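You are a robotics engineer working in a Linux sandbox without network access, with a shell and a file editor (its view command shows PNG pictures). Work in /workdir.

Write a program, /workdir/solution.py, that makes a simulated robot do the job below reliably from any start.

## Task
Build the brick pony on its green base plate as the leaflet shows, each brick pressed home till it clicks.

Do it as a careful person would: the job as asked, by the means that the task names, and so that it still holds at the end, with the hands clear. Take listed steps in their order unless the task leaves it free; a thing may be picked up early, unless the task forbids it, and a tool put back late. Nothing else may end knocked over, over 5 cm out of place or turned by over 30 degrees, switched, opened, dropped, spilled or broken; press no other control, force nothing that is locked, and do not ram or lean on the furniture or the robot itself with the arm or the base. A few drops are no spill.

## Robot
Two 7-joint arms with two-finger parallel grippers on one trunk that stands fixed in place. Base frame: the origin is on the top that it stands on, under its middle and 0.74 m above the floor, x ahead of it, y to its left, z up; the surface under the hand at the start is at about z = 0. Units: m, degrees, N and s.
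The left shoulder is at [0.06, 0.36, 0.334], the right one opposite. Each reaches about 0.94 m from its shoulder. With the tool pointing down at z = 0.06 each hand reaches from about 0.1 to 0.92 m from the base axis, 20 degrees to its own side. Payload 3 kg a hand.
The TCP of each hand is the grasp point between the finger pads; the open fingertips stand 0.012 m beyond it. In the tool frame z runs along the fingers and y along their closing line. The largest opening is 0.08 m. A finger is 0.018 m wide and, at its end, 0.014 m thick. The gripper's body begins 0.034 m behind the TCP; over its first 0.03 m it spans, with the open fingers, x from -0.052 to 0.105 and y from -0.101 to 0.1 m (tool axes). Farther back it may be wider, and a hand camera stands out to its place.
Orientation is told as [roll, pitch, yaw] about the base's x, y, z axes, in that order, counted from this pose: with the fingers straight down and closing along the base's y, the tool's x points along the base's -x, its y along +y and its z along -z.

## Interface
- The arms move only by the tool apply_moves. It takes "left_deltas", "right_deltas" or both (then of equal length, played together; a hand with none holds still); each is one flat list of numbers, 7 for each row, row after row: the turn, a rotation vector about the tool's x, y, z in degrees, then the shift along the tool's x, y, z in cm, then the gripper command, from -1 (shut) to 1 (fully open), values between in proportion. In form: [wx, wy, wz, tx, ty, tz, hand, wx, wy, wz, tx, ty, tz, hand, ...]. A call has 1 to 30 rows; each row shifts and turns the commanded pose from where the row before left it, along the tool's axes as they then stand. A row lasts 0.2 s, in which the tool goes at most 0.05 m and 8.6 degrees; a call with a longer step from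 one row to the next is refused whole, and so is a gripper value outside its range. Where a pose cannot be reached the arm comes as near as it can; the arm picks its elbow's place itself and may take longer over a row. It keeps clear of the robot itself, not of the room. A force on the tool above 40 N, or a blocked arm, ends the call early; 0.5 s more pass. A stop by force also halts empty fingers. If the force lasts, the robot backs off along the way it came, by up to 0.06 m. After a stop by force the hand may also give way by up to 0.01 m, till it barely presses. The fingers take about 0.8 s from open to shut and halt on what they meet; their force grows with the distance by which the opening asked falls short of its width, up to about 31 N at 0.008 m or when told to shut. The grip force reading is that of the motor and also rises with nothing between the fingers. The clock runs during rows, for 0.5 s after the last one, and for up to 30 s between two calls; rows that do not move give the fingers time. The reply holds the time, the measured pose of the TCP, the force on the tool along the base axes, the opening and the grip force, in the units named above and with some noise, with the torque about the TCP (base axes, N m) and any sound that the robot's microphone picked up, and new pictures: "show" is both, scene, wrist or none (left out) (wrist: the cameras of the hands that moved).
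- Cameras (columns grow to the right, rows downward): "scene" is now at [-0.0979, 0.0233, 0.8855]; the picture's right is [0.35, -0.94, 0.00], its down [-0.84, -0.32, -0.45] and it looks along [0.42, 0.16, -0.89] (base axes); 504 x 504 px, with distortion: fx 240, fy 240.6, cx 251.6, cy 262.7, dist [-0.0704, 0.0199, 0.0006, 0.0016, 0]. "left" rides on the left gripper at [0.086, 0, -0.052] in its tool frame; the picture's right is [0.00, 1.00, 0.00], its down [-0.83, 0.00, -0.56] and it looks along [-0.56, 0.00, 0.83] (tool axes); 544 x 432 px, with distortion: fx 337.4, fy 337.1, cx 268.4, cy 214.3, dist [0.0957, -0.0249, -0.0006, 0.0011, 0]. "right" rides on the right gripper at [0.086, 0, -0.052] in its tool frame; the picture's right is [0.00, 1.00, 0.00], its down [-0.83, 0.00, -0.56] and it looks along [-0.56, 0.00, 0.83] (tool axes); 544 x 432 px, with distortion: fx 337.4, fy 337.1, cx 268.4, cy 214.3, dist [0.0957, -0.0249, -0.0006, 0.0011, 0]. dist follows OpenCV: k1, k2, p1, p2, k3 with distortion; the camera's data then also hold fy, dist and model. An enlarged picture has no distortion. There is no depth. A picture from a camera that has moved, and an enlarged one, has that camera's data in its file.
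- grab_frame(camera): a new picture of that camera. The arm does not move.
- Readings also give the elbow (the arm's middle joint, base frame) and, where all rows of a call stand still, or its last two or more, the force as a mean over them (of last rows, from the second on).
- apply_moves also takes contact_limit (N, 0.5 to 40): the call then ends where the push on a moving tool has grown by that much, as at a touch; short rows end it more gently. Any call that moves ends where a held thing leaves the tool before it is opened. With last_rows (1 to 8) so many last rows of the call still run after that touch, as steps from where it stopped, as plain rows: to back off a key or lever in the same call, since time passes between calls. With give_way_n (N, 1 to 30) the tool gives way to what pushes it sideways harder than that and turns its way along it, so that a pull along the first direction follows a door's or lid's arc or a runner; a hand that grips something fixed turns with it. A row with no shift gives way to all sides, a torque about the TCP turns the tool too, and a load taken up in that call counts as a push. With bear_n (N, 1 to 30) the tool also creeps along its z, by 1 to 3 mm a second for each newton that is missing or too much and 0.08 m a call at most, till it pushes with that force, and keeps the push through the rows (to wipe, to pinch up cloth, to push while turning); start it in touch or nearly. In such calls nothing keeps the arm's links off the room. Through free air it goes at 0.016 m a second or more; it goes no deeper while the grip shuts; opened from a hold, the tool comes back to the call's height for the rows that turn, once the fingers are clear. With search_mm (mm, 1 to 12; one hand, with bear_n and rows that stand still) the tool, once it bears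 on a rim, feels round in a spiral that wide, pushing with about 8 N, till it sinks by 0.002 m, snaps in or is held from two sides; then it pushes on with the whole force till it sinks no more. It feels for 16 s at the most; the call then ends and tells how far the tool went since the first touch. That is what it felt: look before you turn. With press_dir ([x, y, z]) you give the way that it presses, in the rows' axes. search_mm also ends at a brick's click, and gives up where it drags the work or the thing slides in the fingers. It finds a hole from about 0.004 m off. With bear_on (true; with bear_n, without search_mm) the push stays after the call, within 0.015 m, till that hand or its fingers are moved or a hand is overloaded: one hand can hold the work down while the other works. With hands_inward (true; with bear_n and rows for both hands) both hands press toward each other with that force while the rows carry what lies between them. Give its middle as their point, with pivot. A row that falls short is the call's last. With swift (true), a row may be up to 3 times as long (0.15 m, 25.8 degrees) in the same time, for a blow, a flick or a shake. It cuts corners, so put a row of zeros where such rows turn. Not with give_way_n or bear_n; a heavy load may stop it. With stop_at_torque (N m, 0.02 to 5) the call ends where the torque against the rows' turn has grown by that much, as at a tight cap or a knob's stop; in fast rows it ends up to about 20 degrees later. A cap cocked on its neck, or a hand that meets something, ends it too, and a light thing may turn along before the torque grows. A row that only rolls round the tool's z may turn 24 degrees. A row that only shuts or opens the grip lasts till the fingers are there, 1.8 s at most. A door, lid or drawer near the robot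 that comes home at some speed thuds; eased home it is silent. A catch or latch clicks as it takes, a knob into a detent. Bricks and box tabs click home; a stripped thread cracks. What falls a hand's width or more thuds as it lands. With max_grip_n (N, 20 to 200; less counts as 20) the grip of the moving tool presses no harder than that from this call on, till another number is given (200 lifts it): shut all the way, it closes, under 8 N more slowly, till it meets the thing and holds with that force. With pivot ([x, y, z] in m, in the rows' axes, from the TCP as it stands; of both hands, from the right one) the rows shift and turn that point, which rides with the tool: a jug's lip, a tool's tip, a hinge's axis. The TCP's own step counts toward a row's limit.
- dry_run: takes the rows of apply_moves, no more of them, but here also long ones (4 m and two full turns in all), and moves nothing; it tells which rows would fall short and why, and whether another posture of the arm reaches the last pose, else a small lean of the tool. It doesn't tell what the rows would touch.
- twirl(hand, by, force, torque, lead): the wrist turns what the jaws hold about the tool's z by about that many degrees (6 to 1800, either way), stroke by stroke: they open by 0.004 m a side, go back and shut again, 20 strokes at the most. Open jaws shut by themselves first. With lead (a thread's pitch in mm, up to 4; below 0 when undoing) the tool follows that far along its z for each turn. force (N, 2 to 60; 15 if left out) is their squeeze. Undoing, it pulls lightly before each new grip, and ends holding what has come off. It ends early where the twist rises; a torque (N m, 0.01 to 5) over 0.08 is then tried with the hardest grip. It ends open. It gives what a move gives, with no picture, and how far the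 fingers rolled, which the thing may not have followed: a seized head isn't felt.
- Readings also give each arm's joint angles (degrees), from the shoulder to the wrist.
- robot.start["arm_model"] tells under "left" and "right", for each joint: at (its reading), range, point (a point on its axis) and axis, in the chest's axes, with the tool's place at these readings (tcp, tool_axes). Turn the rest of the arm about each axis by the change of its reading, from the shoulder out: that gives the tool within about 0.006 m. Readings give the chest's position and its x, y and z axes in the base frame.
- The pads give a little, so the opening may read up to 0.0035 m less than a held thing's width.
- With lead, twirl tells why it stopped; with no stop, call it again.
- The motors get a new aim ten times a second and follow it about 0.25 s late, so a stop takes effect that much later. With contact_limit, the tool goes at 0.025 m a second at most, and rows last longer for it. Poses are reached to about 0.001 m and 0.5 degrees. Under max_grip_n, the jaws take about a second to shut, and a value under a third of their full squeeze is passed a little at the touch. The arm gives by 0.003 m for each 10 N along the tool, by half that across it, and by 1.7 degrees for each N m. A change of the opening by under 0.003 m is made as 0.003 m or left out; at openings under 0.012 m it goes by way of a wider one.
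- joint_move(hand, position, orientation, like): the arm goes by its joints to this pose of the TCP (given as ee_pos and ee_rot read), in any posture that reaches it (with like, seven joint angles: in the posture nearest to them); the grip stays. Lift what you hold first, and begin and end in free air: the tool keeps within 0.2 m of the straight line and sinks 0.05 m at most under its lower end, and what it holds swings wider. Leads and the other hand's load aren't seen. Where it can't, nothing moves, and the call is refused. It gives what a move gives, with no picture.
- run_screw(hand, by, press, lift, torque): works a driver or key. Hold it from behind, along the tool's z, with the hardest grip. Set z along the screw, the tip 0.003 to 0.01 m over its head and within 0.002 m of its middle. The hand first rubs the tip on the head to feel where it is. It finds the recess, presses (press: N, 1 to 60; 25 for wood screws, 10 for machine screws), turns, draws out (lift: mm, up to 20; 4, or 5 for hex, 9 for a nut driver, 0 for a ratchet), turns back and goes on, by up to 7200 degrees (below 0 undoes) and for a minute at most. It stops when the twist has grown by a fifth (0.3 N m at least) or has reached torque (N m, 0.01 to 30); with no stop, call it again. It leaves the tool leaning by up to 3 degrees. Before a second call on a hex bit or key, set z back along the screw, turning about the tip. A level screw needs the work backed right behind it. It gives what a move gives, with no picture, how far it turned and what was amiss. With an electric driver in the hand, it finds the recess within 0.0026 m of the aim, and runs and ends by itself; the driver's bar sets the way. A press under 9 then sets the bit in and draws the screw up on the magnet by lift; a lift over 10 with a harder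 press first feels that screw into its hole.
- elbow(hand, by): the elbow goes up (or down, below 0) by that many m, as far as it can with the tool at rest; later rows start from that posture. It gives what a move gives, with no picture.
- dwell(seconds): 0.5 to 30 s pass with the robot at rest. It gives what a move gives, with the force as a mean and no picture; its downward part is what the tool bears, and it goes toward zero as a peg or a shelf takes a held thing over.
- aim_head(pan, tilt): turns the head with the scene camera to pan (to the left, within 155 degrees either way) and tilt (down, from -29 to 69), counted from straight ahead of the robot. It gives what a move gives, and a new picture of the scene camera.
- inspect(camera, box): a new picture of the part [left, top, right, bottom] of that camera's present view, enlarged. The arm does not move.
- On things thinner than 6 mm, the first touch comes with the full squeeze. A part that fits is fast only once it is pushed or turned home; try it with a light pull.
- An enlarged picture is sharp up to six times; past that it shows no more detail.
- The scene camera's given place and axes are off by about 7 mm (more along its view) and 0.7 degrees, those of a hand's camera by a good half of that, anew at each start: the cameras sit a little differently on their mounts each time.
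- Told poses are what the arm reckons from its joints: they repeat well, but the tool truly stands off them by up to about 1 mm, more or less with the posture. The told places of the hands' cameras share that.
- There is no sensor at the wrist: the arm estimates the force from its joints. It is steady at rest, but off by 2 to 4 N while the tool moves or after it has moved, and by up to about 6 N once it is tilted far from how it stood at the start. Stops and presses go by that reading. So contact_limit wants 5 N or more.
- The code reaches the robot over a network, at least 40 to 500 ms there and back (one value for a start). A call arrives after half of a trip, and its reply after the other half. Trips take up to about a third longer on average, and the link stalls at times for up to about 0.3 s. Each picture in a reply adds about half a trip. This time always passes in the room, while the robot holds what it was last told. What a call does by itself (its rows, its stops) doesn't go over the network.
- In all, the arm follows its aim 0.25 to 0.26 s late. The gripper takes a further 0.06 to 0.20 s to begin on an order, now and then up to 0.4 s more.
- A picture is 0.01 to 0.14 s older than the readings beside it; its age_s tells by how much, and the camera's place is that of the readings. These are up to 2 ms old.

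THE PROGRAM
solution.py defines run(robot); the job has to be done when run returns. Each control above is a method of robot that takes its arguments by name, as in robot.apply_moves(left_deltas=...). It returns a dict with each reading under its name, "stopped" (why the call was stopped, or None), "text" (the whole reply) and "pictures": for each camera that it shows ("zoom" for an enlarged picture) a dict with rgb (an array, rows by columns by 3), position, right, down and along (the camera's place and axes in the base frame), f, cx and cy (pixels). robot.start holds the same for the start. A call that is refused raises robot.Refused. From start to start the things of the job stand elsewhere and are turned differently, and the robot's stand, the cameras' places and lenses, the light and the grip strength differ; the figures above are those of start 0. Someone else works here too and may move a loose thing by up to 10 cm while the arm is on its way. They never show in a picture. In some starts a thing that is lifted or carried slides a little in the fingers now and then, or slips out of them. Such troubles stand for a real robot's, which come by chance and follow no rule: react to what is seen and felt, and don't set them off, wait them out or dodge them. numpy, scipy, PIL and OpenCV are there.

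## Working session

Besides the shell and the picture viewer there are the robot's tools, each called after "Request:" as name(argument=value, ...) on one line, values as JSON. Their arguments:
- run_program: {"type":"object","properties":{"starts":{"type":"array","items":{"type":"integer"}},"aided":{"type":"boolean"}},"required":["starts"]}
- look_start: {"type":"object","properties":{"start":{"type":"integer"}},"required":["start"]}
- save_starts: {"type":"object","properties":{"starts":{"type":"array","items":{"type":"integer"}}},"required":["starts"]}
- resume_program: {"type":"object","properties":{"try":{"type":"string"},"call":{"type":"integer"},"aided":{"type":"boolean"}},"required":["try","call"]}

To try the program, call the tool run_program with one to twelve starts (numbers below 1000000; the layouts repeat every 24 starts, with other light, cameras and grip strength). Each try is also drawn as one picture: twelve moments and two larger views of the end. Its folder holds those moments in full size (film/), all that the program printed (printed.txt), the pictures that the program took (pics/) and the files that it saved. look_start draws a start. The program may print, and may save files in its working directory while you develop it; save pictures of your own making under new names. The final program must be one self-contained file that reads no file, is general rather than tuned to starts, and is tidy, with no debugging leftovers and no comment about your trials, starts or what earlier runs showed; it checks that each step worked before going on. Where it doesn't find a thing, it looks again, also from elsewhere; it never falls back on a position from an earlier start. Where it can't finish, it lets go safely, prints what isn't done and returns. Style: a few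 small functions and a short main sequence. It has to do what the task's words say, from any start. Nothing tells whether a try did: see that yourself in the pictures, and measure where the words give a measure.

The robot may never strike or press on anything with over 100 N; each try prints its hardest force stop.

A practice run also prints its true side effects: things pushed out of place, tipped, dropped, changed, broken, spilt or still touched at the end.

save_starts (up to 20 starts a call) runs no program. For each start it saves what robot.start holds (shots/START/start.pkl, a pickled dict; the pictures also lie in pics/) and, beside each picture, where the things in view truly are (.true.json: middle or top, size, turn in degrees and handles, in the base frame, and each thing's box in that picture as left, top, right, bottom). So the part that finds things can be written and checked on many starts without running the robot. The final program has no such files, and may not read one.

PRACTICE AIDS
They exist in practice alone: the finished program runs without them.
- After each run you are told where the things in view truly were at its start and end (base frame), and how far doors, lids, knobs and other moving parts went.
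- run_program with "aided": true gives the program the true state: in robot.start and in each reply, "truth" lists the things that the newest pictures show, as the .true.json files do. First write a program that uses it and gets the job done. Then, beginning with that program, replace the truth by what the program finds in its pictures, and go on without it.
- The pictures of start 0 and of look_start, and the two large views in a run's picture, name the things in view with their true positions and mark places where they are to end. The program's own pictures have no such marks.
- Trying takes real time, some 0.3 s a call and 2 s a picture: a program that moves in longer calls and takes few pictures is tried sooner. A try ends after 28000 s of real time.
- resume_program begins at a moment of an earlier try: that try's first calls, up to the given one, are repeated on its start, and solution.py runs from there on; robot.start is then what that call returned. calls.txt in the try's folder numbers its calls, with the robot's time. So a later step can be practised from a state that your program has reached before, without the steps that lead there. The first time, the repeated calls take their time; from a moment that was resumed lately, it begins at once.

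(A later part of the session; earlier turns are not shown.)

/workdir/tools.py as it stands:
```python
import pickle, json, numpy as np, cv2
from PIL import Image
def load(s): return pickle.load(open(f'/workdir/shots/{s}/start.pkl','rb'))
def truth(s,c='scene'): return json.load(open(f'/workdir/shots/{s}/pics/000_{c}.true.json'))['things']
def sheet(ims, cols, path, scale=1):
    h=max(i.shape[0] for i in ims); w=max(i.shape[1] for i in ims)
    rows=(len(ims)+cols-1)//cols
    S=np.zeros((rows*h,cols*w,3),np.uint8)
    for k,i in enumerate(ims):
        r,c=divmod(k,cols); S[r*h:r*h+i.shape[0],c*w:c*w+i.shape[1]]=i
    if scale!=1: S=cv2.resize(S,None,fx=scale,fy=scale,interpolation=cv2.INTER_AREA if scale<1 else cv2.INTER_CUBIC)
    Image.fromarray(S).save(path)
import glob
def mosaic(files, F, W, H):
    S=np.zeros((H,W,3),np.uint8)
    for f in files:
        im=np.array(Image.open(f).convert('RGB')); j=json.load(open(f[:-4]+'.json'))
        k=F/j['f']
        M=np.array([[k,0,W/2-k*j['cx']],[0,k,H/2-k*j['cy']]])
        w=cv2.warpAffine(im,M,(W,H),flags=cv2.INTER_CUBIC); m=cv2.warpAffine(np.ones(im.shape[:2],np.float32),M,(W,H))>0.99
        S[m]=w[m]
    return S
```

```bash
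cd /workdir && cat p_leaf.py p_plan.py p_bench.py p_debug.py p_look.py
```

```text
def leaflet_model():
    """The folded card: its foot lies along y, and its page leans back towards x."""
    half, (back, high), deep = 0.21, 0.297 * np.array([0.515, 0.857]), 0.19
    corners = [(0, -half, 0), (0, half, 0), (back, half, high), (back, -half, high)]
    edges = [segment(a, b, 0.008) for a, b in zip(corners, corners[1:] + corners[:1])]
    solid = prism(np.array([deep / 2, 0, 0]), deep / 2, half, high)
    solid[8] = [-high / 0.297, 0, back / 0.297, 0]
    return Model(*(np.concatenate(part) for part in zip(*edges)), solid[None])


LEAFLET = leaflet_model()


def find_leaflet(view):
    seeds = [pose((x, y, 0)) for x in (0.47, 0.55, 0.63) for y in np.arange(-0.48, 0.5, 0.08)]
    rough = [search(view, LEAFLET, T, 0.058, range(-24, 25, 3), step=0.007) for T in seeds]
    fine = [search(view, LEAFLET, T, 0.008, (-1.5, -0.75, 0, 0.75, 1.5), step=0.002) for T in rough]
    return max(fine, key=lambda T: support(view, visible(view, LEAFLET, T), T).sum())


# ---------------------------------------------------------------- the leaflet's steps

@dataclass(eq=False)
class Step:
    colour: str
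    shape: str
    slot: np.ndarray
    hold: float


def step(colour, shape, column, row, level, turn=0, hold=0.0):
    """Column and row are those of the piece's middle; hold shifts the grip along it, over the studs that take it."""
    return Step(colour, shape, pose(((column - 4.5) * PITCH, (row - 2.5) * PITCH, FLAT + level * BRICK), turn), hold)


STEPS = [step("red", "round", 0.5, 4.5, 0), step("orange", "round", 8.5, 0.5, 0),
         step("brown", "2x2", 2.5, 2.5, 0), step("brown", "2x2", 6.5, 2.5, 0),
         step("white", "2x2", 2.5, 2.5, 1), step("white", "2x2", 6.5, 2.5, 1),
         step("white", "2x6", 4.5, 2.5, 2),
         step("white", "2x3", 2, 2.5, 3, hold=0.007), step("blue", "2x2", 4.5, 2.5, 3), step("white", "2x2", 6.5, 2.5, 3),
         step("pink", "slope", 0.5, 2.5, 4, 180, -0.006), step("yellow", "tile", 4.5, 2.5, 4), step("white", "2x2", 6.5, 2.5, 4),
         step("white", "2x3", 7, 2.5, 5, hold=-0.007),
         step("white", "1x2", 7, 2.5, 6), step("pink", "slope", 5.5, 2.5, 6, 180, -0.006), step("white", "slope", 8.5, 2.5, 6, 0, -0.006),
         step("pink", "plate", 6.5, 2.5, 7),
         step("white", "peg", 7, 2, 7 + 1 / 3), step("white", "peg", 7, 3, 7 + 1 / 3)]


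# ---------------------------------------------------------------- reach and clearance

def post(x, y, radius, height):
    return prism(np.array([x, y, 0]), radius, radius, height, True)


# Balls (x, y, z, radius) that cover the hand: its body, the camera, the box across from it and the flange.
HAND = np.array([(0, y, z, 0.021) for y in np.linspace(-0.083, 0.083, 7) for z in (0.054, 0.088)]
                + [(x, y, 0.038, 0.004) for x in (-0.014, 0.014) for y in np.linspace(-0.095, 0.095, 11)]
                + [(-0.096, 0, 0.066, 0.019), (-0.06, 0, 0.083, 0.012), (0.036, 0, 0.062, 0.021)]
                + [(0.05, y, z, 0.002) for y in (-0.016, 0, 0.016) for z in (0.046, 0.078)]
                + [(0, 0, z, 0.047) for z in (0.14, 0.18, 0.22)] + [(0, y, 0.135, 0.028) for y in (-0.065, 0.075)])
FIXTURES = [post(0, 0, 0.05, 0.05), post(0, 0, 0.042, 0.13), post(0, 0, 0.022, 1.0)] + [
    solid for y in (-0.36, 0.36) for solid in (post(0.06, y, 0.06, 0.39), post(0.06, y, 0.072, 0.05),
                                               prism(np.array([-0.02, y, 0]), 0.075, 0.075, 0.1),
                                               prism(np.array([-0.015, y, 0]), 0.08, 0.095, 0.02))]
COLUMNS = [post(0.06, y, 0.1, 0.39) for y in (-0.36, 0.36)]


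def fingers(opening):
    outline = [(0, -0.011), (0.007, -0.011), (0.013, -0.011), (0, 0), (0.014, 0), (0.016, 0.012), (0.025, 0.025)]
    return np.array([(x, sign * (opening / 2 + y), z, 0.001) for x in (-0.008, 0, 0.008) for sign in (-1, 1) for y, z in outline])


def placed(hands, balls):
    centres = balls[:, :3] @ hands[:, :3, :3].transpose(0, 2, 1) + hands[:, None, :3, 3]
    return np.dstack([centres, np.tile(balls[:, 3], (len(hands), 1))])


def room(balls, solids):
    """For each set of balls, the least gap to any of the solids."""
    gaps = np.ones(balls.shape[:2])
    for planes in solids:
        gaps = np.minimum(gaps, (balls[..., :3] @ planes[:, :3].T + planes[:, 3]).max(2) - balls[..., 3])
    return gaps.min(1)


def apart(balls, others):
    gaps = norm(balls[:, :, None, :3] - others[:, None, :, :3], axis=3) - balls[:, :, None, 3] - others[:, None, :, 3]
    return gaps.min((1, 2))


def arm_balls(chain, joints):
    """Balls that cover the arm, from the shoulder (the first three) to the hand."""
    hands, points, axes = chain.forward(joints)
    shoulder, elbow, wrist = points[:, 1], points[:, 3], points[:, 5]
    centres = [shoulder + t * axes[:, 1] for t in (-0.065, 0, 0.065)] + [elbow + t * axes[:, 3] for t in (-0.055, 0.055)]
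    centres += [shoulder + t * (points[:, 2] - shoulder) for t in (0.35, 0.7)]
    centres += [wrist + t * axes[:, 4] * np.sign(((elbow - wrist) * axes[:, 4]).sum(1))[:, None] for t in (0.3, 0.22, 0.14, 0.07)]
    centres += [wrist, wrist + 0.065 * axes[:, 5], wrist - 0.065 * axes[:, 5]]
    links = np.dstack([np.stack(centres, 1), np.full((len(joints), len(centres)), 0.055)])
    return np.concatenate([links, placed(hands, HAND)], 1)


def solid(shape, T):
    """A piece with its studs as one solid."""
    form, nx, ny, height = SHAPES[shape]
    return prism(np.zeros(3), nx * PITCH / 2, ny * PITCH / 2, height + STUD_H * (form != "tile"), form == "round") @ inv(T)


def corners(shape, T):
    """Points on a piece's outline and its middle, as balls."""
    points = apply(T, np.r_[MODELS[shape].points[::4], [[0, 0, SHAPES[shape].height / 2]]])
    return np.c_[points, np.zeros(len(points))]


# ---------------------------------------------------------------- the bench and the ways across it

def backed(hands, distance=0.05):
    return hands @ pose((0, 0, distance))


def raised(hands, height):
    return pose((0, 0, height)) @ hands


class Bench:
    """What is known of the work: the leaflet, the plate, the steps done and the loose pieces."""

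    def __init__(self, robot):
        self.robot, self.arms = robot, [Arm(robot, side) for side in ("left", "right")]
        self.upright = [prism(np.array([0.65, 0, 0]), 0.2, 0.9, 0.25)]
        self.plate, self.plate_known = None, False
        self.done, self.loose, self.failed, self.at_rest = [], [], [], {}
        for arm in self.arms:
            parked = self.parking(arm)[None]
            self.at_rest[arm.sign] = arm_balls(arm.chain, arm.chain.solve(parked, arm.natural(parked))[0])

    def pony(self):
        return joined([MODELS["base"]] + [moved(MODELS[step.shape], step.slot) for step in self.done])

    def things(self, but=None, steps=None):
        """The solids of the loose pieces, the plate and the steps done, or those given."""
        parts = [(piece.shape, piece.pose) for piece in self.loose if piece is not but]
        if self.plate is not None:
            parts += [("base", self.plate)] + [(step.shape, self.plate @ step.slot) for step in steps or self.done]
        return [solid(*part) for part in parts]

    def parking(self, arm):
        return pose((0.15, arm.sign * 0.7, 0.38), arm.sign * 75)

    def slack(self, arm, joints, things, opening, load=np.zeros((0, 4))):
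        """How much more room than it needs the arm has in each posture, with the other arm parked."""
        balls = arm_balls(arm.chain, joints)
        outer = np.concatenate([balls[:, 7:], placed(arm.chain.forward(joints)[0], np.r_[fingers(opening), load])], 1)
        return np.min([room(outer, FIXTURES) - 0.004, room(outer, self.upright) - 0.012, room(outer[:, 4:], things) - 0.002,
                       room(balls[:, 7:], COLUMNS), apart(balls[:, 11:], balls[:, :3]) - 0.025,
                       np.sign((balls[..., 2] - balls[..., 3]).min(1) - 0.002), apart(balls, self.at_rest[-arm.sign]) - 0.05], 0)

    def reach(self, arm, hands, things=(), opening=0.04, back=(0.05, 0.02, 0)):
        """For each pose of the hand: the least slack on the way in to it, and the posture where that way begins."""
        best, postures = np.full(len(hands), -1.0), arm.natural(hands)
        for swing in (0, 35, -35):
            todo = np.flatnonzero(best < 0)
            if not len(todo):
                break
            seed = arm.natural(hands[todo], swing)
            joints, slack, way = seed, np.ones(len(todo)), []
            for distance in back:
                joints, miss = arm.chain.solve(backed(hands[todo], distance), joints, 8 if way else 20)
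                easy = (miss < 0.001) & (abs(joints - seed)[:, [2, 4, 6]] < 1.1).all(1) & (joints[:, 3] > 0.75)
                slack[~easy] = -1
                if (slack >= 0).any():
                    slack[slack >= 0] = np.minimum(slack[slack >= 0], self.slack(arm, joints[slack >= 0], things, opening))
                way.append(joints)
            best[todo], postures[todo] = slack * (0.5 if swing else 1), way[0]
        return best, postures

    def route(self, arm, joints, height):
        """Postures that rise to that height, swing over and come down to the given posture."""
        level = np.linspace(arm.joints, joints, int(np.clip(abs(joints - arm.joints).max() / 0.12, 4, 20)))
        hands = arm.chain.forward(level)[0]
        hands[:, 2, 3] = np.maximum(hands[:, 2, 3], height)
        level = arm.chain.solve(hands, level)[0]
        return np.r_[np.linspace(arm.joints, level[0], 5)[1:], level, np.linspace(level[-1], joints, 5)]

    def travel(self, arm, goal, joints=None):
        """Take the hand to a pose, over whatever is in the way."""
        for other in self.arms:
            if other is not arm and not other.parked:
                self.park(other)
        self.fly(arm, goal, joints)

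    def park(self, arm):
        self.fly(arm, self.parking(arm))
        arm.parked = True

    def fly(self, arm, goal, joints=None):
        if joints is None:
            joints = arm.chain.solve(goal[None], arm.natural(goal[None]))[0][0]
        load = corners(arm.load.shape, arm.load.pose) if arm.load else np.zeros((0, 4))
        things, arm.parked = self.things(), False
        ends = self.slack(arm, np.array([arm.joints, joints]), things, arm.gap, load).min()
        routes = [self.route(arm, joints, height) for height in np.arange(0.07, 0.36, 0.04)]
        slacks = [self.slack(arm, route, things, arm.gap, load).min() for route in routes]
        route = routes[np.argmax(np.minimum(slacks, min(0.02, ends - 0.002)))]
        way = list(arm.chain.forward(route[:-1])[0]) + [goal]
        if max(slacks) < 0: log("fly", arm.side, mm(goal), "h", np.argmax(np.minimum(slacks, min(0.02, ends - 0.002))), "slack %.3f ends %.3f" % (max(slacks), ends))
        if not arm.can_follow(way):
            high = routes[-1][[3, -5]]
            start, end = arm.chain.forward(high)[0]
            arm.move(start)
            arm.jump(end, high[1])
            way = [goal]
        arm.move(*way)


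import pickle, time
np.set_printoptions(suppress=True, linewidth=170, precision=2)
KEPT, BENCH = [], []
def mm(T): return np.r_[T[:3, 3] * 1000, Rotation.from_matrix(T[:3, :3]).as_euler('xyz', degrees=True)]
def log(*a): print("[%d %.0f]" % (len(KEPT), max(a.t for a in BENCH[0].arms) if BENCH else 0), *a)
def keep(picture, arm=None):
    b = BENCH[0] if BENCH else None
    KEPT.append(1)
    d = dict(picture=picture)
    if arm: d.update(side=arm.side, pose=arm.pose, gap=arm.gap, mount_error=arm.mount_error, load=arm.load and (arm.load.shape, arm.load.pose))
    if b: d.update(plate=b.plate, done=[STEPS.index(s) for s in b.done], loose=[(p.colour, p.shape, p.pose, p.score) for p in b.loose], upright=b.upright)
    pickle.dump(d, open("k%03d.pkl" % len(KEPT), "wb"))
def extra(r): return [l for l in r['text'].split('\n') if not l.startswith(('t:', 'left_', 'right_', 'chest', 'head', 'left joints', 'right joints', 'stops so'))]


# ---------------------------------------------------------------- looking

# Where each hand looks from: bearing, distance from its shoulder and lean, for the left arm.
OUTLOOKS = ((80, 0.31, 38), (32, 0.38, 36), (-8, 0.32, 40), (-36, 0.49, 34), (-66, 0.34, 38))
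FREE = np.ones(6)
NEARLY_FLAT = np.array([1, 1, 0.002, 0.01, 0.01, 10])


def outlooks(arm, attempt):
    """Poses from which a hand's camera sees its half of the table; each attempt has others."""
    turn, back = ((0, 0), (-18, 0.03), (16, -0.02), (-8, -0.04), (7, 0.06))[attempt % 5]
    foot = arm.chain.points[0] * [1, 1, 0]
    return [pose(foot, arm.sign * (bearing + turn)) @ pose((distance - back, 0, 0.27), 0, lean + 100 * back)
            for bearing, distance, lean in OUTLOOKS]


def look_from(bench, arm, hand):
    bench.travel(arm, hand)
    return arm.look()


def overlap(a, b):
    return min(room(corners(one.shape, one.pose)[None], [solid(two.shape, two.pose)])[0] for one, two in ((a, b), (b, a))) < -0.002


def merged(pieces):
    """Of sightings that cover each other, the best."""
    kept = []
    for piece in sorted(pieces, key=lambda piece: -piece.score):
        if not any(overlap(piece, other) for other in kept):
            kept.append(piece)
    return kept


def alike(piece):
    """The poses that a piece cannot be told from."""
    return [piece.pose @ pose(yaw=turn) for turn in range(0, 360, 30 if piece.shape == "peg" else symmetry(SHAPES[piece.shape]))]


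def level(T):
    return pose(T[:3, 3] * [1, 1, 0], yaw_of(T))


def calibrate(bench, arm):
    """Find how the hand's camera sits on its mount, from views of the plate from several sides."""
    model, sights = bench.pony(), []
    for turn, leans in ((-115, (0, 20, 35, -15)), (-30, (35, 45, 20, 0)), (30, (0, 15, 30, 45)), (115, (0, 20, 35, -15))):
        yaw = arm.bearing(bench.plate[:3, 3]) + turn
        hands = np.array([pose(bench.plate[:3, 3], yaw, lean) @ pose((-0.025, 0, 0.11)) for lean in leans])
        slack, joints = bench.reach(arm, hands, bench.things(), 0.08, (0,))
        if slack.max() > 0.01:
            bench.travel(arm, hands[np.argmax(slack > 0.01)], joints[np.argmax(slack > 0.01)])
            view = arm.look()
            T, shown = track(view, model, [raised(bench.plate, z) for z in (0, 0.004, -0.004, 0.008, -0.008)], 0.026, range(-4, 5, 2), FREE)
            log("calib", T is not None and mm(T), "%.2f" % shown)
            if shown > 0.68:
                sights.append((view.camera, inv(view.camera) @ T))

    def misses(x):
        plate = sights[0][0] @ sights[0][1] @ nudge(x[6:])
        fits = [twist(inv(plate) @ camera @ nudge(x[:6]) @ seen) / np.repeat([3e-4, 2e-3], 3) for camera, seen in sights]
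        return np.r_[np.ravel(fits), x[:6] / np.repeat([0.004, 0.008], 3), plate[2, [0, 1, 3]] / [0.002, 0.002, 0.0005]]

    if sights:
        x = least_squares(misses, np.zeros(12), x_scale=1e-3, loss="soft_l1", f_scale=2).x
        arm.mount_error = arm.mount_error @ nudge(x[:6])
        if len(sights) > 2:
            bench.plate = level(sights[0][0] @ sights[0][1] @ nudge(x[6:]))
        log("mount", arm.side, mm(arm.mount_error), mm(bench.plate), "%.1f" % abs(misses(x)).max())


def missing(bench):
    """The colours and shapes of the pieces still to be built in whose place is not known."""
    needed = Counter((step.colour, step.shape) for step in STEPS[len(bench.done):])
    return needed - Counter((piece.colour, piece.shape) for piece in bench.loose)


def note_plate(bench, view):
    """Take the plate's pose from a view, if it shows; of its two ways round, the one that the pony has."""
    for found in merged(detect(view, ["green"]))[:1]:
        ways = alike(found)
        if bench.plate is not None:
            ways.sort(key=lambda T: abs(yaw_of(inv(bench.plate) @ T)))
        same, flipped = (track(view, bench.pony(), [T], 0.003) for T in ways)
        T, shown = flipped if flipped[1] > same[1] + 0.04 else same
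        log("plate seen", T is not None and mm(T), same[1], flipped[1])
        if shown > 0.55:
            bench.plate, bench.plate_known = T, True


def note(bench, view):
    if not bench.plate_known:
        note_plate(bench, view)
    view.blockers += bench.things()[len(bench.loose):]
    bench.loose = merged(bench.loose + detect(view, [colour for colour in KINDS if colour != "green"]))


def find_missing(bench, near):
    """Look over the table, beginning near that point, till the places of the plate and all pieces are known."""
    for attempt in range(1, 5):
        views = [(arm, hand) for arm in bench.arms for hand in outlooks(arm, attempt)]
        for arm, hand in sorted(views, key=lambda view: (view[0].parked, norm(view[1][:2, 3] - near[:2]))):
            if bench.plate_known and not missing(bench):
                return
            log("missing", dict(missing(bench)), bench.plate_known)
            note(bench, look_from(bench, arm, hand))


def survey(bench):
    """Find the leaflet, the plate and the loose pieces."""
    for arm in bench.arms:
        bench.park(arm)
    bench.robot.aim_head(pan=0, tilt=58)
    picture, = bench.robot.inspect(camera="scene", box=[100, 110, 404, 414])["pictures"].values()
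    keep(picture)  #DBG
    bench.upright = list(LEAFLET.solids @ inv(find_leaflet(View(picture))))
    views = []
    for attempt in range(5):
        for arm in bench.arms:
            for hand in outlooks(arm, attempt):
                views.append((arm, look_from(bench, arm, hand)))
                if not bench.plate_known:
                    note_plate(bench, views[-1][1])
        if bench.plate_known:
            break
    else:
        raise Trouble("the base plate is nowhere to be seen")
    for arm in bench.arms[::-1]:
        calibrate(bench, arm)
    for arm, view in views:
        view.camera = view.camera @ arm.mount_error
        note(bench, view)
    find_missing(bench, np.array([0.3, 0.01]))
    log("loose", len(bench.loose), [(p.colour, p.shape, int(p.score)) for p in bench.loose])
```

```bash
cd /workdir && cat p_task.py
```

```text
# ---------------------------------------------------------------- taking and setting down

Take = namedtuple("Take", "cost arm piece pose hold joints opening")


def grip_height(shape):
    return 0.018 if SHAPES[shape].height == BRICK else 0.0132


def lowest(lean):
    """How far a leaning hand reaches below its grasp point."""
    return -apply(pose(pitch=lean), [(0.009, 0, -0.012), (0.056, 0, 0.044)])[:, 2].min()


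def holds(step):
    """The poses of the hand, from the piece, in which its fingers find room where the piece goes."""
    yaws = {"peg": (90, 270, 70, 250, 110, 290), "round": range(0, 360, 30)}.get(step.shape, (0, 180))
    return np.array([pose((step.hold, 0, grip_height(step.shape)), yaw) for yaw in yaws])


def width(shape, hold):
    return np.ptp(apply(inv(hold), MODELS[shape].points)[:, 1])


def penalty(bench, arm, hand):
    """The cost of a pose of the hand that has led to trouble before."""
    return 10 * sum(other is arm and abs(hand - tried).max() < 0.03 for other, tried in bench.failed)


def direct_takes(bench, step, piece, things):
    """The ways to take a piece so that the same grip can press it into its place."""
    takes, opening = [], width(step.shape, holds(step)[0]) + 0.012
    for arm in bench.arms:
        puts = bench.plate @ step.slot @ holds(step)
        put, put_joints = bench.reach(arm, puts, back=(0.035, 0))
        ways = [(T, i) for T in alike(piece) for i in np.flatnonzero(put > 0)]
        if ways:
            hands = np.array([T @ holds(step)[i] for T, i in ways])
            for (T, i), hand, slack, joints in zip(ways, hands, *bench.reach(arm, hands, things, opening)):
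                if slack > 0 and not penalty(bench, arm, hand):
                    cost = norm(joints - put_joints[i]) + 0.5 * norm(joints - arm.joints) + 2 * arm.parked
                    cost += penalty(bench, arm, puts[i]) - 400 * min(slack, put[i], 0.008)
                    takes.append(Take(cost, arm, piece, T, holds(step)[i], joints, opening))
    return takes


def loose_takes(bench, piece, things):
    """The ways to get hold of a piece at all: leaning, askew or by its end."""
    takes, ways, shape = [], defaultdict(list), SHAPES[piece.shape]
    for lean, yaw, end in itertools.product((0, 15, 28, 38, 46, 51, 56), range(0, 360, 15), (0, 0.5, 1)):
        period = 180 if piece.shape in ("slope", "2x6") else 90
        askew = 0 if shape.form == "round" else abs((yaw + period / 2) % period - period / 2)
        low = lowest(lean) + 0.001
        if askew <= 30 and (low < 0.017 or shape.height == BRICK) and (lean > 40 or not end):
            middle = pose((-0.004 * (shape.form == "slope"), 0, max(low, grip_height(piece.shape))), yaw)
            hold = middle @ pose((end * (0.004 if shape.nx == 1 else 0.015), 0, 0), 0, lean)
            ways[round(width(piece.shape, hold) + 0.014, 2)].append((lean / 15 + askew / 10 + end, hold))
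    for (opening, some), arm in itertools.product(ways.items(), bench.arms):
        hands = np.array([piece.pose @ hold for _, hold in some])
        for (cost, hold), hand, slack, joints in zip(some, hands, *bench.reach(arm, hands, things, opening)):
            if slack > 0 and opening <= 0.08:
                takes.append(Take(cost + penalty(bench, arm, hand) - 400 * min(slack, 0.008), arm, piece, piece.pose, hold, joints, opening))
    return takes


def best(takes):
    return min(takes, key=lambda take: take.cost)


def colour_of(view, shape, T):
    """The colour of a piece, among those that its shape comes in. Glare can make any of them look white."""
    seen = colour_map(view)[outline(view, shape, T) & ~blind_parts(view)]
    shares = {colour: np.mean(seen == colour) / (4 if colour == "white" else 1) for colour in KINDS if shape in KINDS[colour]}
    log("colours", {k: round(float(v), 2) for k, v in shares.items()})
    return max(shares, key=shares.get)


def pick(bench, take):
    _, arm, piece, T, hold, joints, opening = take
    log("pick", piece.colour, piece.shape, arm.side, mm(T @ hold), "hold", mm(hold))
    bench.failed.append((arm, T @ hold))
    arm.opening = opening
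    bench.travel(arm, backed(T @ hold), joints)
    view = arm.look()
    T, shown = track(view, MODELS[piece.shape], [T], 0.012, (0,) if piece.shape == "peg" else range(-9, 10, 3))
    log("piece", T is not None and mm(inv(take.pose) @ T), "%.2f" % shown)
    if shown < 0.58:
        bench.loose.remove(piece)
        note(bench, view)
        raise Trouble(f"the {piece.colour} piece is not where it was")
    colour, piece.pose, piece.colour = piece.colour, T, colour_of(view, piece.shape, T)
    if colour != piece.colour or not arm.can_follow([T @ hold]):
        raise Trouble(f"the {piece.colour} piece has to be taken another way")
    arm.move(backed(T @ hold, 0.03), T @ hold, stride=0.012)
    arm.grip(0)
    log("grip", arm.gap, mm(inv(T @ hold) @ arm.pose), arm.force)
    if not 0.012 < arm.gap < opening - 0.005:
        raise Trouble(f"the fingers missed the {colour} piece")
    held = inv(arm.pose) @ T
    held[1, 3] = 0
    arm.load = Found(colour, piece.shape, held, piece.score)
    bench.loose.remove(piece)
    bench.failed.pop()
    arm.move(backed(arm.pose), stride=0.02)


def free_spots(bench, things):
    """Places on the table, the roomiest first."""
    spots = np.array([(x, y, 0.01) for x in np.arange(0.18, 0.47, 0.02) for y in np.arange(-0.5, 0.51, 0.02)])
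    free = room(np.c_[spots, np.zeros(len(spots))][:, None], things + bench.upright + FIXTURES)
    order = np.argsort(0.1 * norm(spots - [0.33, 0, 0], axis=1) - np.minimum(free, 0.07))
    return spots[order[free[order] > 0.035]] * [1, 1, 0]


def parking_for(bench, arm, piece, hold, things):
    """A free pose for a piece that is held like this, if possible one from which it can go straight to its place."""
    step = next(step for step in STEPS[len(bench.done):] + STEPS if (step.colour, step.shape) == (piece.colour, piece.shape))
    poses = np.array([pose(spot, arm.bearing(spot) + turn - yaw_of(hold))
                      for spot in free_spots(bench, things)[:120:2] for turn in (0, 35, -35, 70, -70)])
    slack, joints = bench.reach(arm, poses @ hold, things, width(piece.shape, hold) + 0.016)
    good = [i for i in np.flatnonzero(slack > 0.006) if room(corners(piece.shape, poses[i])[None], things)[0] > 0.018]
    if not good:
        raise Trouble("there is no room to set a piece down")
    i = next((i for i in good[:60] if direct_takes(bench, step, replace(piece, pose=poses[i]), things)), good[0])
    return poses[i], joints[i]


def set_down(bench, arm, avoid=()):
    piece = arm.load
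    T, joints = parking_for(bench, arm, piece, inv(piece.pose), bench.things(steps=STEPS) + list(avoid))
    log("set down", mm(T))
    bench.travel(arm, backed(T @ inv(piece.pose)), joints)
    arm.move(raised(T, 0.0005) @ inv(piece.pose), stride=0.012)
    arm.load = None
    bench.loose.append(replace(piece, pose=T))
    arm.grip(arm.gap + 0.012)
    arm.move(backed(arm.pose), stride=0.02)


def relay(bench, pieces, avoid=()):
    """Bring one of these pieces to a free spot from where it can be taken properly, or first a neighbour in the way."""
    near = sorted(bench.loose, key=lambda other: norm((other.pose - pieces[0].pose)[:3, 3]))
    for group in (pieces, near[1:2], near[2:3]):
        takes = [take for piece in group for take in loose_takes(bench, piece, bench.things(piece))]
        if takes:
            take = best(takes)
            pick(bench, take)
            return set_down(bench, take.arm, avoid)
    raise Trouble(f"the {pieces[0].colour} piece is out of reach")


# ---------------------------------------------------------------- making room

def workable(bench, plate):
    """For each arm and each step still to do, whether that arm can press the piece home with the plate there."""
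    puts = [plate @ step.slot @ holds(step) for step in STEPS[len(bench.done):]]
    firsts = np.cumsum([0] + [len(each) for each in puts[:-1]])
    return np.array([np.maximum.reduceat(bench.reach(arm, np.concatenate(puts), back=(0.035, 0))[0], firsts) > 0.005
                     for arm in bench.arms])


def pushes(bench, shift, things):
    """The ways in which a hand can press on the bare plate and slide it by that much, as (cost, arm, pose, posture)."""
    ways = list(itertools.product((0, 15, 28, 38, 46), range(0, 360, 20), (0, -0.03, 0.03)))
    hands = np.array([bench.plate @ pose((x, 0, FLAT + STUD_H + lowest(lean) + 0.002), yaw, lean) for lean, yaw, x in ways])
    for arm in bench.arms:
        slack, joints = bench.reach(arm, hands, things)
        for part in (0.2, 0.4, 0.6, 0.8, 1):
            good = slack > 0.003
            if good.any():
                there, posture = bench.reach(arm, pose(part * shift) @ hands[good], things)
                slack[good] = np.where(abs(posture - joints[good])[:, 6] < 2, np.minimum(slack[good], there), -1)
        for (lean, _, x), hand, posture, gap in zip(ways, hands, joints, slack):
            if gap > 0.003:
                yield lean / 15 + 30 * abs(x) + penalty(bench, arm, hand) - 200 * min(gap, 0.015), arm, hand, posture


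def slide_plate(bench, arm, hand, joints, shift):
    log("slide", arm.side, mm(hand), shift)
    bench.failed.append((arm, hand))
    arm.opening = 0.04
    bench.travel(arm, backed(hand), joints)
    arm.move(hand, stride=0.012)
    down = {"bear_n": 10, "press_dir": (-hand[2, :3] * TO_TOOL).tolist()}
    arm.send([STILL] * 5, **down)
    start, bench.plate_known = arm.pose, False
    log("bearing", mm(start), arm.force)
    arm.send(arm.rows([pose(shift) @ start], 0.01), **down)
    log("slid", mm(arm.pose), arm.force)
    bench.plate = pose((arm.pose - start)[:3, 3] * [1, 1, 0]) @ bench.plate
    arm.shift(np.array([0, 0, 0.02]))
    note_plate(bench, look_from(bench, arm, backed(raised(arm.pose, 0.03), 0.1)))
    find_missing(bench, bench.plate[:3, 3])
    for each in sorted(bench.arms, key=lambda each: each.parked):
        calibrate(bench, each)


def place_plate(bench):
    """If the plate lies where some piece cannot be pressed home, clear a lane and slide it out. True once it lies well."""
    if workable(bench, bench.plate).any(0).all():
        return True
    lanes = []
    for x, y in itertools.product(np.arange(0.2, 0.43, 0.03), np.arange(-0.24, 0.25, 0.03)):
        shift = np.r_[x, y, 0] - bench.plate[:3, 3]
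        path = np.array([pose(part * shift) @ bench.plate for part in np.linspace(0, 1, 16)])
        gaps = room(placed(path, corners("base", np.eye(4))), FIXTURES + bench.upright)
        if gaps.min() > min(0.01, gaps[0] - 0.002):
            lane = [solid("base", T) for T in path[1:]]
            blocking = [piece for piece in bench.loose if room(corners(piece.shape, piece.pose)[None], lane)[0] < 0.012]
            lanes.append((len(blocking) + 10 * norm(shift), shift, lane, blocking))
    for _, shift, lane, blocking in sorted(lanes, key=lambda each: each[0]):
        if workable(bench, pose(shift) @ bench.plate).all():
            ways = list(pushes(bench, shift, [solid(piece.shape, piece.pose) for piece in bench.loose if piece not in blocking]))
            if ways and blocking:
                log("lane", shift, [(p.colour, p.shape) for p in blocking])
                return relay(bench, blocking, lane)
            if ways:
                return slide_plate(bench, *min(ways, key=lambda way: way[0])[1:], shift)
    raise Trouble("the plate cannot be brought within reach")


def clear_round_plate(bench):
    """Move a piece that the growing pony would shut in. True once there is none."""
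    for piece in bench.loose:
        before = max((i for i, step in enumerate(STEPS) if (step.colour, step.shape) == (piece.colour, piece.shape)), default=0)
        if before and norm((piece.pose - bench.plate)[:3, 3]) < 0.2:
            later = bench.things(piece, STEPS[:before])
            if not direct_takes(bench, STEPS[before], piece, later) and not loose_takes(bench, piece, later):
                if loose_takes(bench, piece, bench.things(piece)):
                    return relay(bench, [piece])
    return True


# ---------------------------------------------------------------- building

IN_HAND = np.array([0.004, 0.001, 0.0003, 0.01, 0.01, 0.03])
# Where to aim, in turn, round the measured seat (hand axes): the picture is least sure along its line of sight.
AIMS = 0.0007 * np.array([(0, 0, 0), (0, 0, 0), (1, 0, 0), (-1, 0, 0), (0, 1, 0), (0, -1, 0), (2, 0, 0), (-2, 0, 0)])


def sight(bench, arm, radius):
    """Measure the held piece and the pony in one picture; gives the poses of the piece in the hand and of the plate."""
    view, model, expected = arm.look(), MODELS[arm.load.shape], arm.pose @ arm.load.pose
    piece, grip_shown = track(view, model, [expected], 0.003, (0,) if arm.load.shape == "peg" else range(-4, 5, 2), IN_HAND)
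    if grip_shown < 0.5:
        log("held", grip_shown)
        raise Trouble("the piece has slid in the fingers")
    plate, shown = track(view, bench.pony(), [bench.plate], radius, (-1, 0, 1), NEARLY_FLAT, model.solids @ inv(piece))
    log("held", mm(inv(arm.pose) @ piece @ inv(expected) @ arm.pose), "%.2f" % grip_shown, "plate", plate is not None and mm(inv(bench.plate) @ plate), "%.2f" % shown)
    if shown < 0.55:
        bench.plate_known = False
        raise Trouble("the pony is not where it was")
    bench.plate = level(plate)
    return inv(arm.pose) @ piece, plate


def line_up(arm, held, goal):
    """Bring the held piece as near to a pose as the arm's finest steps allow; gives what remains."""
    for tries_left in (3, 2, 1, 0):
        miss, turn = (goal - arm.pose @ held)[:3, 3], yaw_of(inv(arm.pose @ held) @ goal)
        if not tries_left or abs(miss).max() < 0.0006 and abs(turn) < 0.35:
            log("  miss", 3 - tries_left, miss * 1000, "%.2f" % turn, mm(inv(goal) @ arm.pose @ held)[3:5])
            return miss
        arm.shift(miss.round(3), round(2 * turn) / 2)


def press(arm, held, seat):
    """Set the held piece on its studs and push, harder as long as it sinks; tells whether it clicked."""
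    rest = line_up(arm, held, raised(seat, STUD_H + 0.002))
    for push in [np.r_[(2 * rest[:2]).round(3), -0.004]] + [np.array([0, 0, -0.002])] * 7:
        reply = arm.shift(push)
        height = (inv(seat) @ arm.pose @ held)[2, 3]
        log("  push", mm(inv(seat) @ arm.pose @ held), arm.force)
        if "click" in reply["text"]:
            return True
        if reply["stopped"] or height > 0.0032 and arm.force[2] > 11:
            break
    return False


def mount(bench, arm, step):
    aside = pose(0.0015 * np.sign(step.slot - (bench.done or [step])[-1].slot)[:3, 3] * [1, 1, 0])
    bench.travel(arm, raised(bench.plate @ step.slot, 0.032) @ inv(arm.load.pose))
    held, plate = sight(bench, arm, 0.005)
    arm.move(raised(plate @ aside @ step.slot, STUD_H + 0.003) @ inv(held), stride=0.008)
    for aim in AIMS:
        held, plate = sight(bench, arm, 0.002)
        clicked = press(arm, held, pose(arm.pose[:3, :3] @ aim) @ plate @ step.slot)
        arm.shift(np.array([0, 0, max(0, arm.force[2] - 3) * 0.0003 + 0.003 * (not clicked)]))
        if clicked:
            break
    else:
        raise Trouble("the piece did not click")
    held, plate = sight(bench, arm, 0.003)
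    log("seen", 1000 * (arm.pose @ held - plate @ step.slot)[:3, 3] @ arm.pose[:3, :3], mm(inv(plate @ step.slot) @ arm.pose @ held), arm.force)
    arm.load = None
    bench.done.append(step)
    arm.grip(arm.gap + 0.01)
    arm.move(raised(arm.pose, 0.04), stride=0.02)


def build(bench, step):
    """Fetch a step's piece and press it home, or bring it nearer if that needs another grip. True once it is on."""
    log("=== step", len(bench.done), step.colour, step.shape)
    pieces = [piece for piece in bench.loose if (piece.colour, piece.shape) == (step.colour, step.shape)]
    if not pieces:
        raise Trouble(f"no {step.colour} {step.shape} is to be seen")
    pieces = [piece for piece in pieces if piece.score > 0.4 * max(other.score for other in pieces)]
    takes = [take for piece in pieces for take in direct_takes(bench, step, piece, bench.things(piece))]
    if not takes:
        return relay(bench, pieces)
    take = best(takes)
    pick(bench, take)
    mount(bench, take.arm, step)
    return True


def recover(bench):
    arm = min(bench.arms, key=lambda arm: arm.parked)
    near = arm.pose[:3, 3]
    if arm.gap < 0.008:
        arm.load = None
    if not arm.load:
        arm.grip(arm.gap + 0.012)
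    arm.move(backed(arm.pose, 0.04), stride=0.02)
    if arm.load:
        set_down(bench, arm)
    find_missing(bench, near)


def persist(bench, job, *arguments):
    """Go on with a job till it is done, recovering from what goes wrong on the way."""
    troubled = 0
    for _ in range(14):
        try:
            if troubled % 2:
                troubled += 1
                recover(bench)
            if job(bench, *arguments):
                return
        except Trouble as trouble:
            log("TROUBLE", trouble)
            troubled += 1
            if troubled > 6: raise  #DBG
    raise Trouble("gave up")


def run(robot):
    bench = Bench(robot)
    BENCH.append(bench)  #DBG
    try:
        survey(bench)
        persist(bench, place_plate)
        persist(bench, clear_round_plate)
        for step in STEPS:
            persist(bench, build, step)
    except Trouble as trouble:
        print("Not done:", trouble)
    for arm in bench.arms:
        if not arm.parked:
            bench.park(arm)
    print("done", len(bench.done), "." * 1200)  #DBG
```

```bash
cd /workdir; cat dbg.py show.py t16.py t14.py; ls runs | tail -30; ls
```

```text
from tools import *
import cv2, numpy as np
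def draw(view, items, scale=2, crop=None):
    im=cv2.resize(view.rgb,None,fx=scale,fy=scale,interpolation=cv2.INTER_CUBIC)
    for it in items:
        at=it[0]; col=it[1] if len(it)>1 else (255,0,0)
        for p in (at+0.5)*scale-0.5:
            if np.abs(p).max()<1e4: cv2.circle(im,(int(p[0]*16),int(p[1]*16)),14,col,-1,cv2.LINE_AA,4)
        if len(it)>2 and len(at): cv2.putText(im,it[2],tuple(int(x) for x in (at.min(0))*scale),0,0.45,(255,255,0),1)
    if crop is not None: im=im[crop[1]*scale:crop[3]*scale,crop[0]*scale:crop[2]*scale]
    return im
def survey(s): return pickle.load(open(f'/workdir/runs/{"009" if s<12 else "010"}_start{s}/out.pkl','rb'))
def pic(r): return list(r['pictures'].values())[0]
import glob, solution as S
def load_k(run,k):
    d=pickle.load(open(f'/workdir/runs/{run}/k{k:03d}.pkl','rb'))
    if 'pose' in d:
        parts=[S.prism(np.array([0,sign*(d['gap']/2+y),z]),0.0105,half,height)@S.inv(d['pose']) for sign in (-1,1) for y,z,half,height in ((0.0075,-0.013,0.0075,0.022),(0.018,0.005,0.012,0.035))]
        d['view']=S.View(d['picture'],d['mount_error'],parts)
    d['pony']=S.joined([S.MODELS['base']]+[S.moved(S.MODELS[S.STEPS[i].shape],S.STEPS[i].slot) for i in d['done']])
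    return d
def seen_ks(run):
    import re
    return [int(m) for m in re.findall(r'\[(\d+) \d+\] seen',open(f'/workdir/runs/{run}/printed.txt').read())]
import sys, pickle, numpy as np
from tools import sheet
d=sys.argv[1]; ims=[pickle.load(open(f'runs/{d}/k{int(k):03d}.pkl','rb'))['picture']['rgb'] for k in sys.argv[2:]]
sheet(ims,min(3,len(ims)),'v/show.png')
from dbg import *
import sys
np.set_printoptions(formatter={'float':lambda x:'%5.2f'%x})
run=sys.argv[1]
for k in seen_ks(run)+[int(x) for x in sys.argv[2:]]:
    d=load_k(run,k); v=d['view']; shape,held=d['load']; H=d['pose']; st=S.STEPS[len(d['done'])]; m=S.MODELS[shape]
    exp=H@held
    plate,sh=S.track(v,d['pony'],[d['plate']],0.003,(-1,0,1),S.NEARLY_FLAT,m.solids@S.inv(exp))
    true=plate@st.slot; err=lambda T:np.r_[1000*(T-true)[:3,3]@H[:3,:3],S.mm(S.inv(true)@T)[4:]]
    bl=d['pony'].solids@S.inv(plate)
    a,sa=S.track(v,m,[exp],0.003,(0,),np.array([.004,.001,1e-5,1e-3,1e-3,.03]),bl)
    b,sb=S.track(v,m,[true],0.0007,(0,),S.FREE,bl)
    print(k,'%-6s %-5s'%(st.colour,shape),'pz %5.2f'%(plate[2,3]*1000),'exp',err(exp),'zfix',err(a),'%.2f'%sa,'free',err(b),'%.2f'%sb)
import solution as S, time, pickle, numpy as np, sys
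from fake import Fake
LAY=pickle.load(open('layouts.pkl','rb')); LEAF=pickle.load(open('leaf.pkl','rb'))
S.log=lambda *a:None
def pick(b,take):
    take.arm.load=S.Found(take.piece.colour,take.piece.shape,S.inv(take.hold),50); b.loose.remove(take.piece); n[0]+=1
def set_down(b,arm,avoid=()):
    p=arm.load; T,j=S.parking_for(b,arm,p,S.inv(p.pose),b.things(steps=S.STEPS)+list(avoid)); b.loose.append(S.replace(p,pose=T)); arm.load=None; n[1]+=1
def slide(b,arm,hand,j,shift): b.plate=S.pose(shift)@b.plate; msg.append('slide %s %s lean %.0f after %d'%(arm.side,shift.round(2),S.mm(hand)[4],n[1]))
def mount(b,arm,step): b.done.append(step); arm.load=None
S.pick,S.set_down,S.slide_plate,S.mount=pick,set_down,slide,mount
def rec(b): raise S.Trouble('rec')
S.recover=rec
for s in map(int,sys.argv[1:]):
    b=S.Bench(Fake(S,s)); t=time.time(); n=[0,0]; msg=[]
    b.upright=list(S.LEAFLET.solids@S.inv(LEAF[s]))
    L=LAY[s]; pl=[p for p in L if p[1]=='base']; b.plate=pl[0][2] if pl else S.pose((.072,.21,0),8)
    b.loose=S.merged([S.Found(*p,50) for p in L if p[1]!='base'])
    try:
        while not S.place_plate(b): assert n[0]<30
        k=n[1]
        while not S.clear_round_plate(b): assert n[0]<30
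        msg.append('cleared %d'%(n[1]-k))
        for st in S.STEPS:
            if not [p for p in b.loose if (p.colour,p.shape)==(st.colour,st.shape)]: b.done.append(st); continue
            k=0
            while not S.build(b,st):
                k+=1
                if k>4: raise S.Trouble('loop %s %s'%(st.colour,st.shape))
    except S.Trouble as e: msg.append('TROUBLE %s at %d'%(e,len(b.done)))
    print(s,'relays',n[1],msg,'%.0fs'%(time.time()-t),flush=True)
009_start2
009_start3
009_start4
009_start5
009_start6
009_start7
009_start8
009_start9
010_start12
010_start13
010_start14
010_start15
010_start16
010_start17
010_start18
010_start19
010_start20
010_start21
010_start22
010_start23
011_start1
012_start1
013_start1
014_start1
015_start1
016_start22
017_start22
018_start12
018_start17
018_start22
build.sh
dbg.py
det.pkl
e1.py
e2.py
e3.py
exp_common.py
fake.py
kin.py
layouts.pkl
leaf.pkl
maps.py
mot.py
p_arm.py
p_bench.py
p_debug.py
p_find.py
p_leaf.py
p_look.py
p_plan.py
p_task.py
p_vision.py
pics
rect.py
runs
shots
show.py
solution.py
start0
t1.py
t10.py
t11.py
t12.py
t13.py
t14.py
t15.py
t16.py
t17.py
t2.py
t3.py
t4.py
t5.py
t6.py
t7.py
t8.py
t9.py
tools.py
v
```

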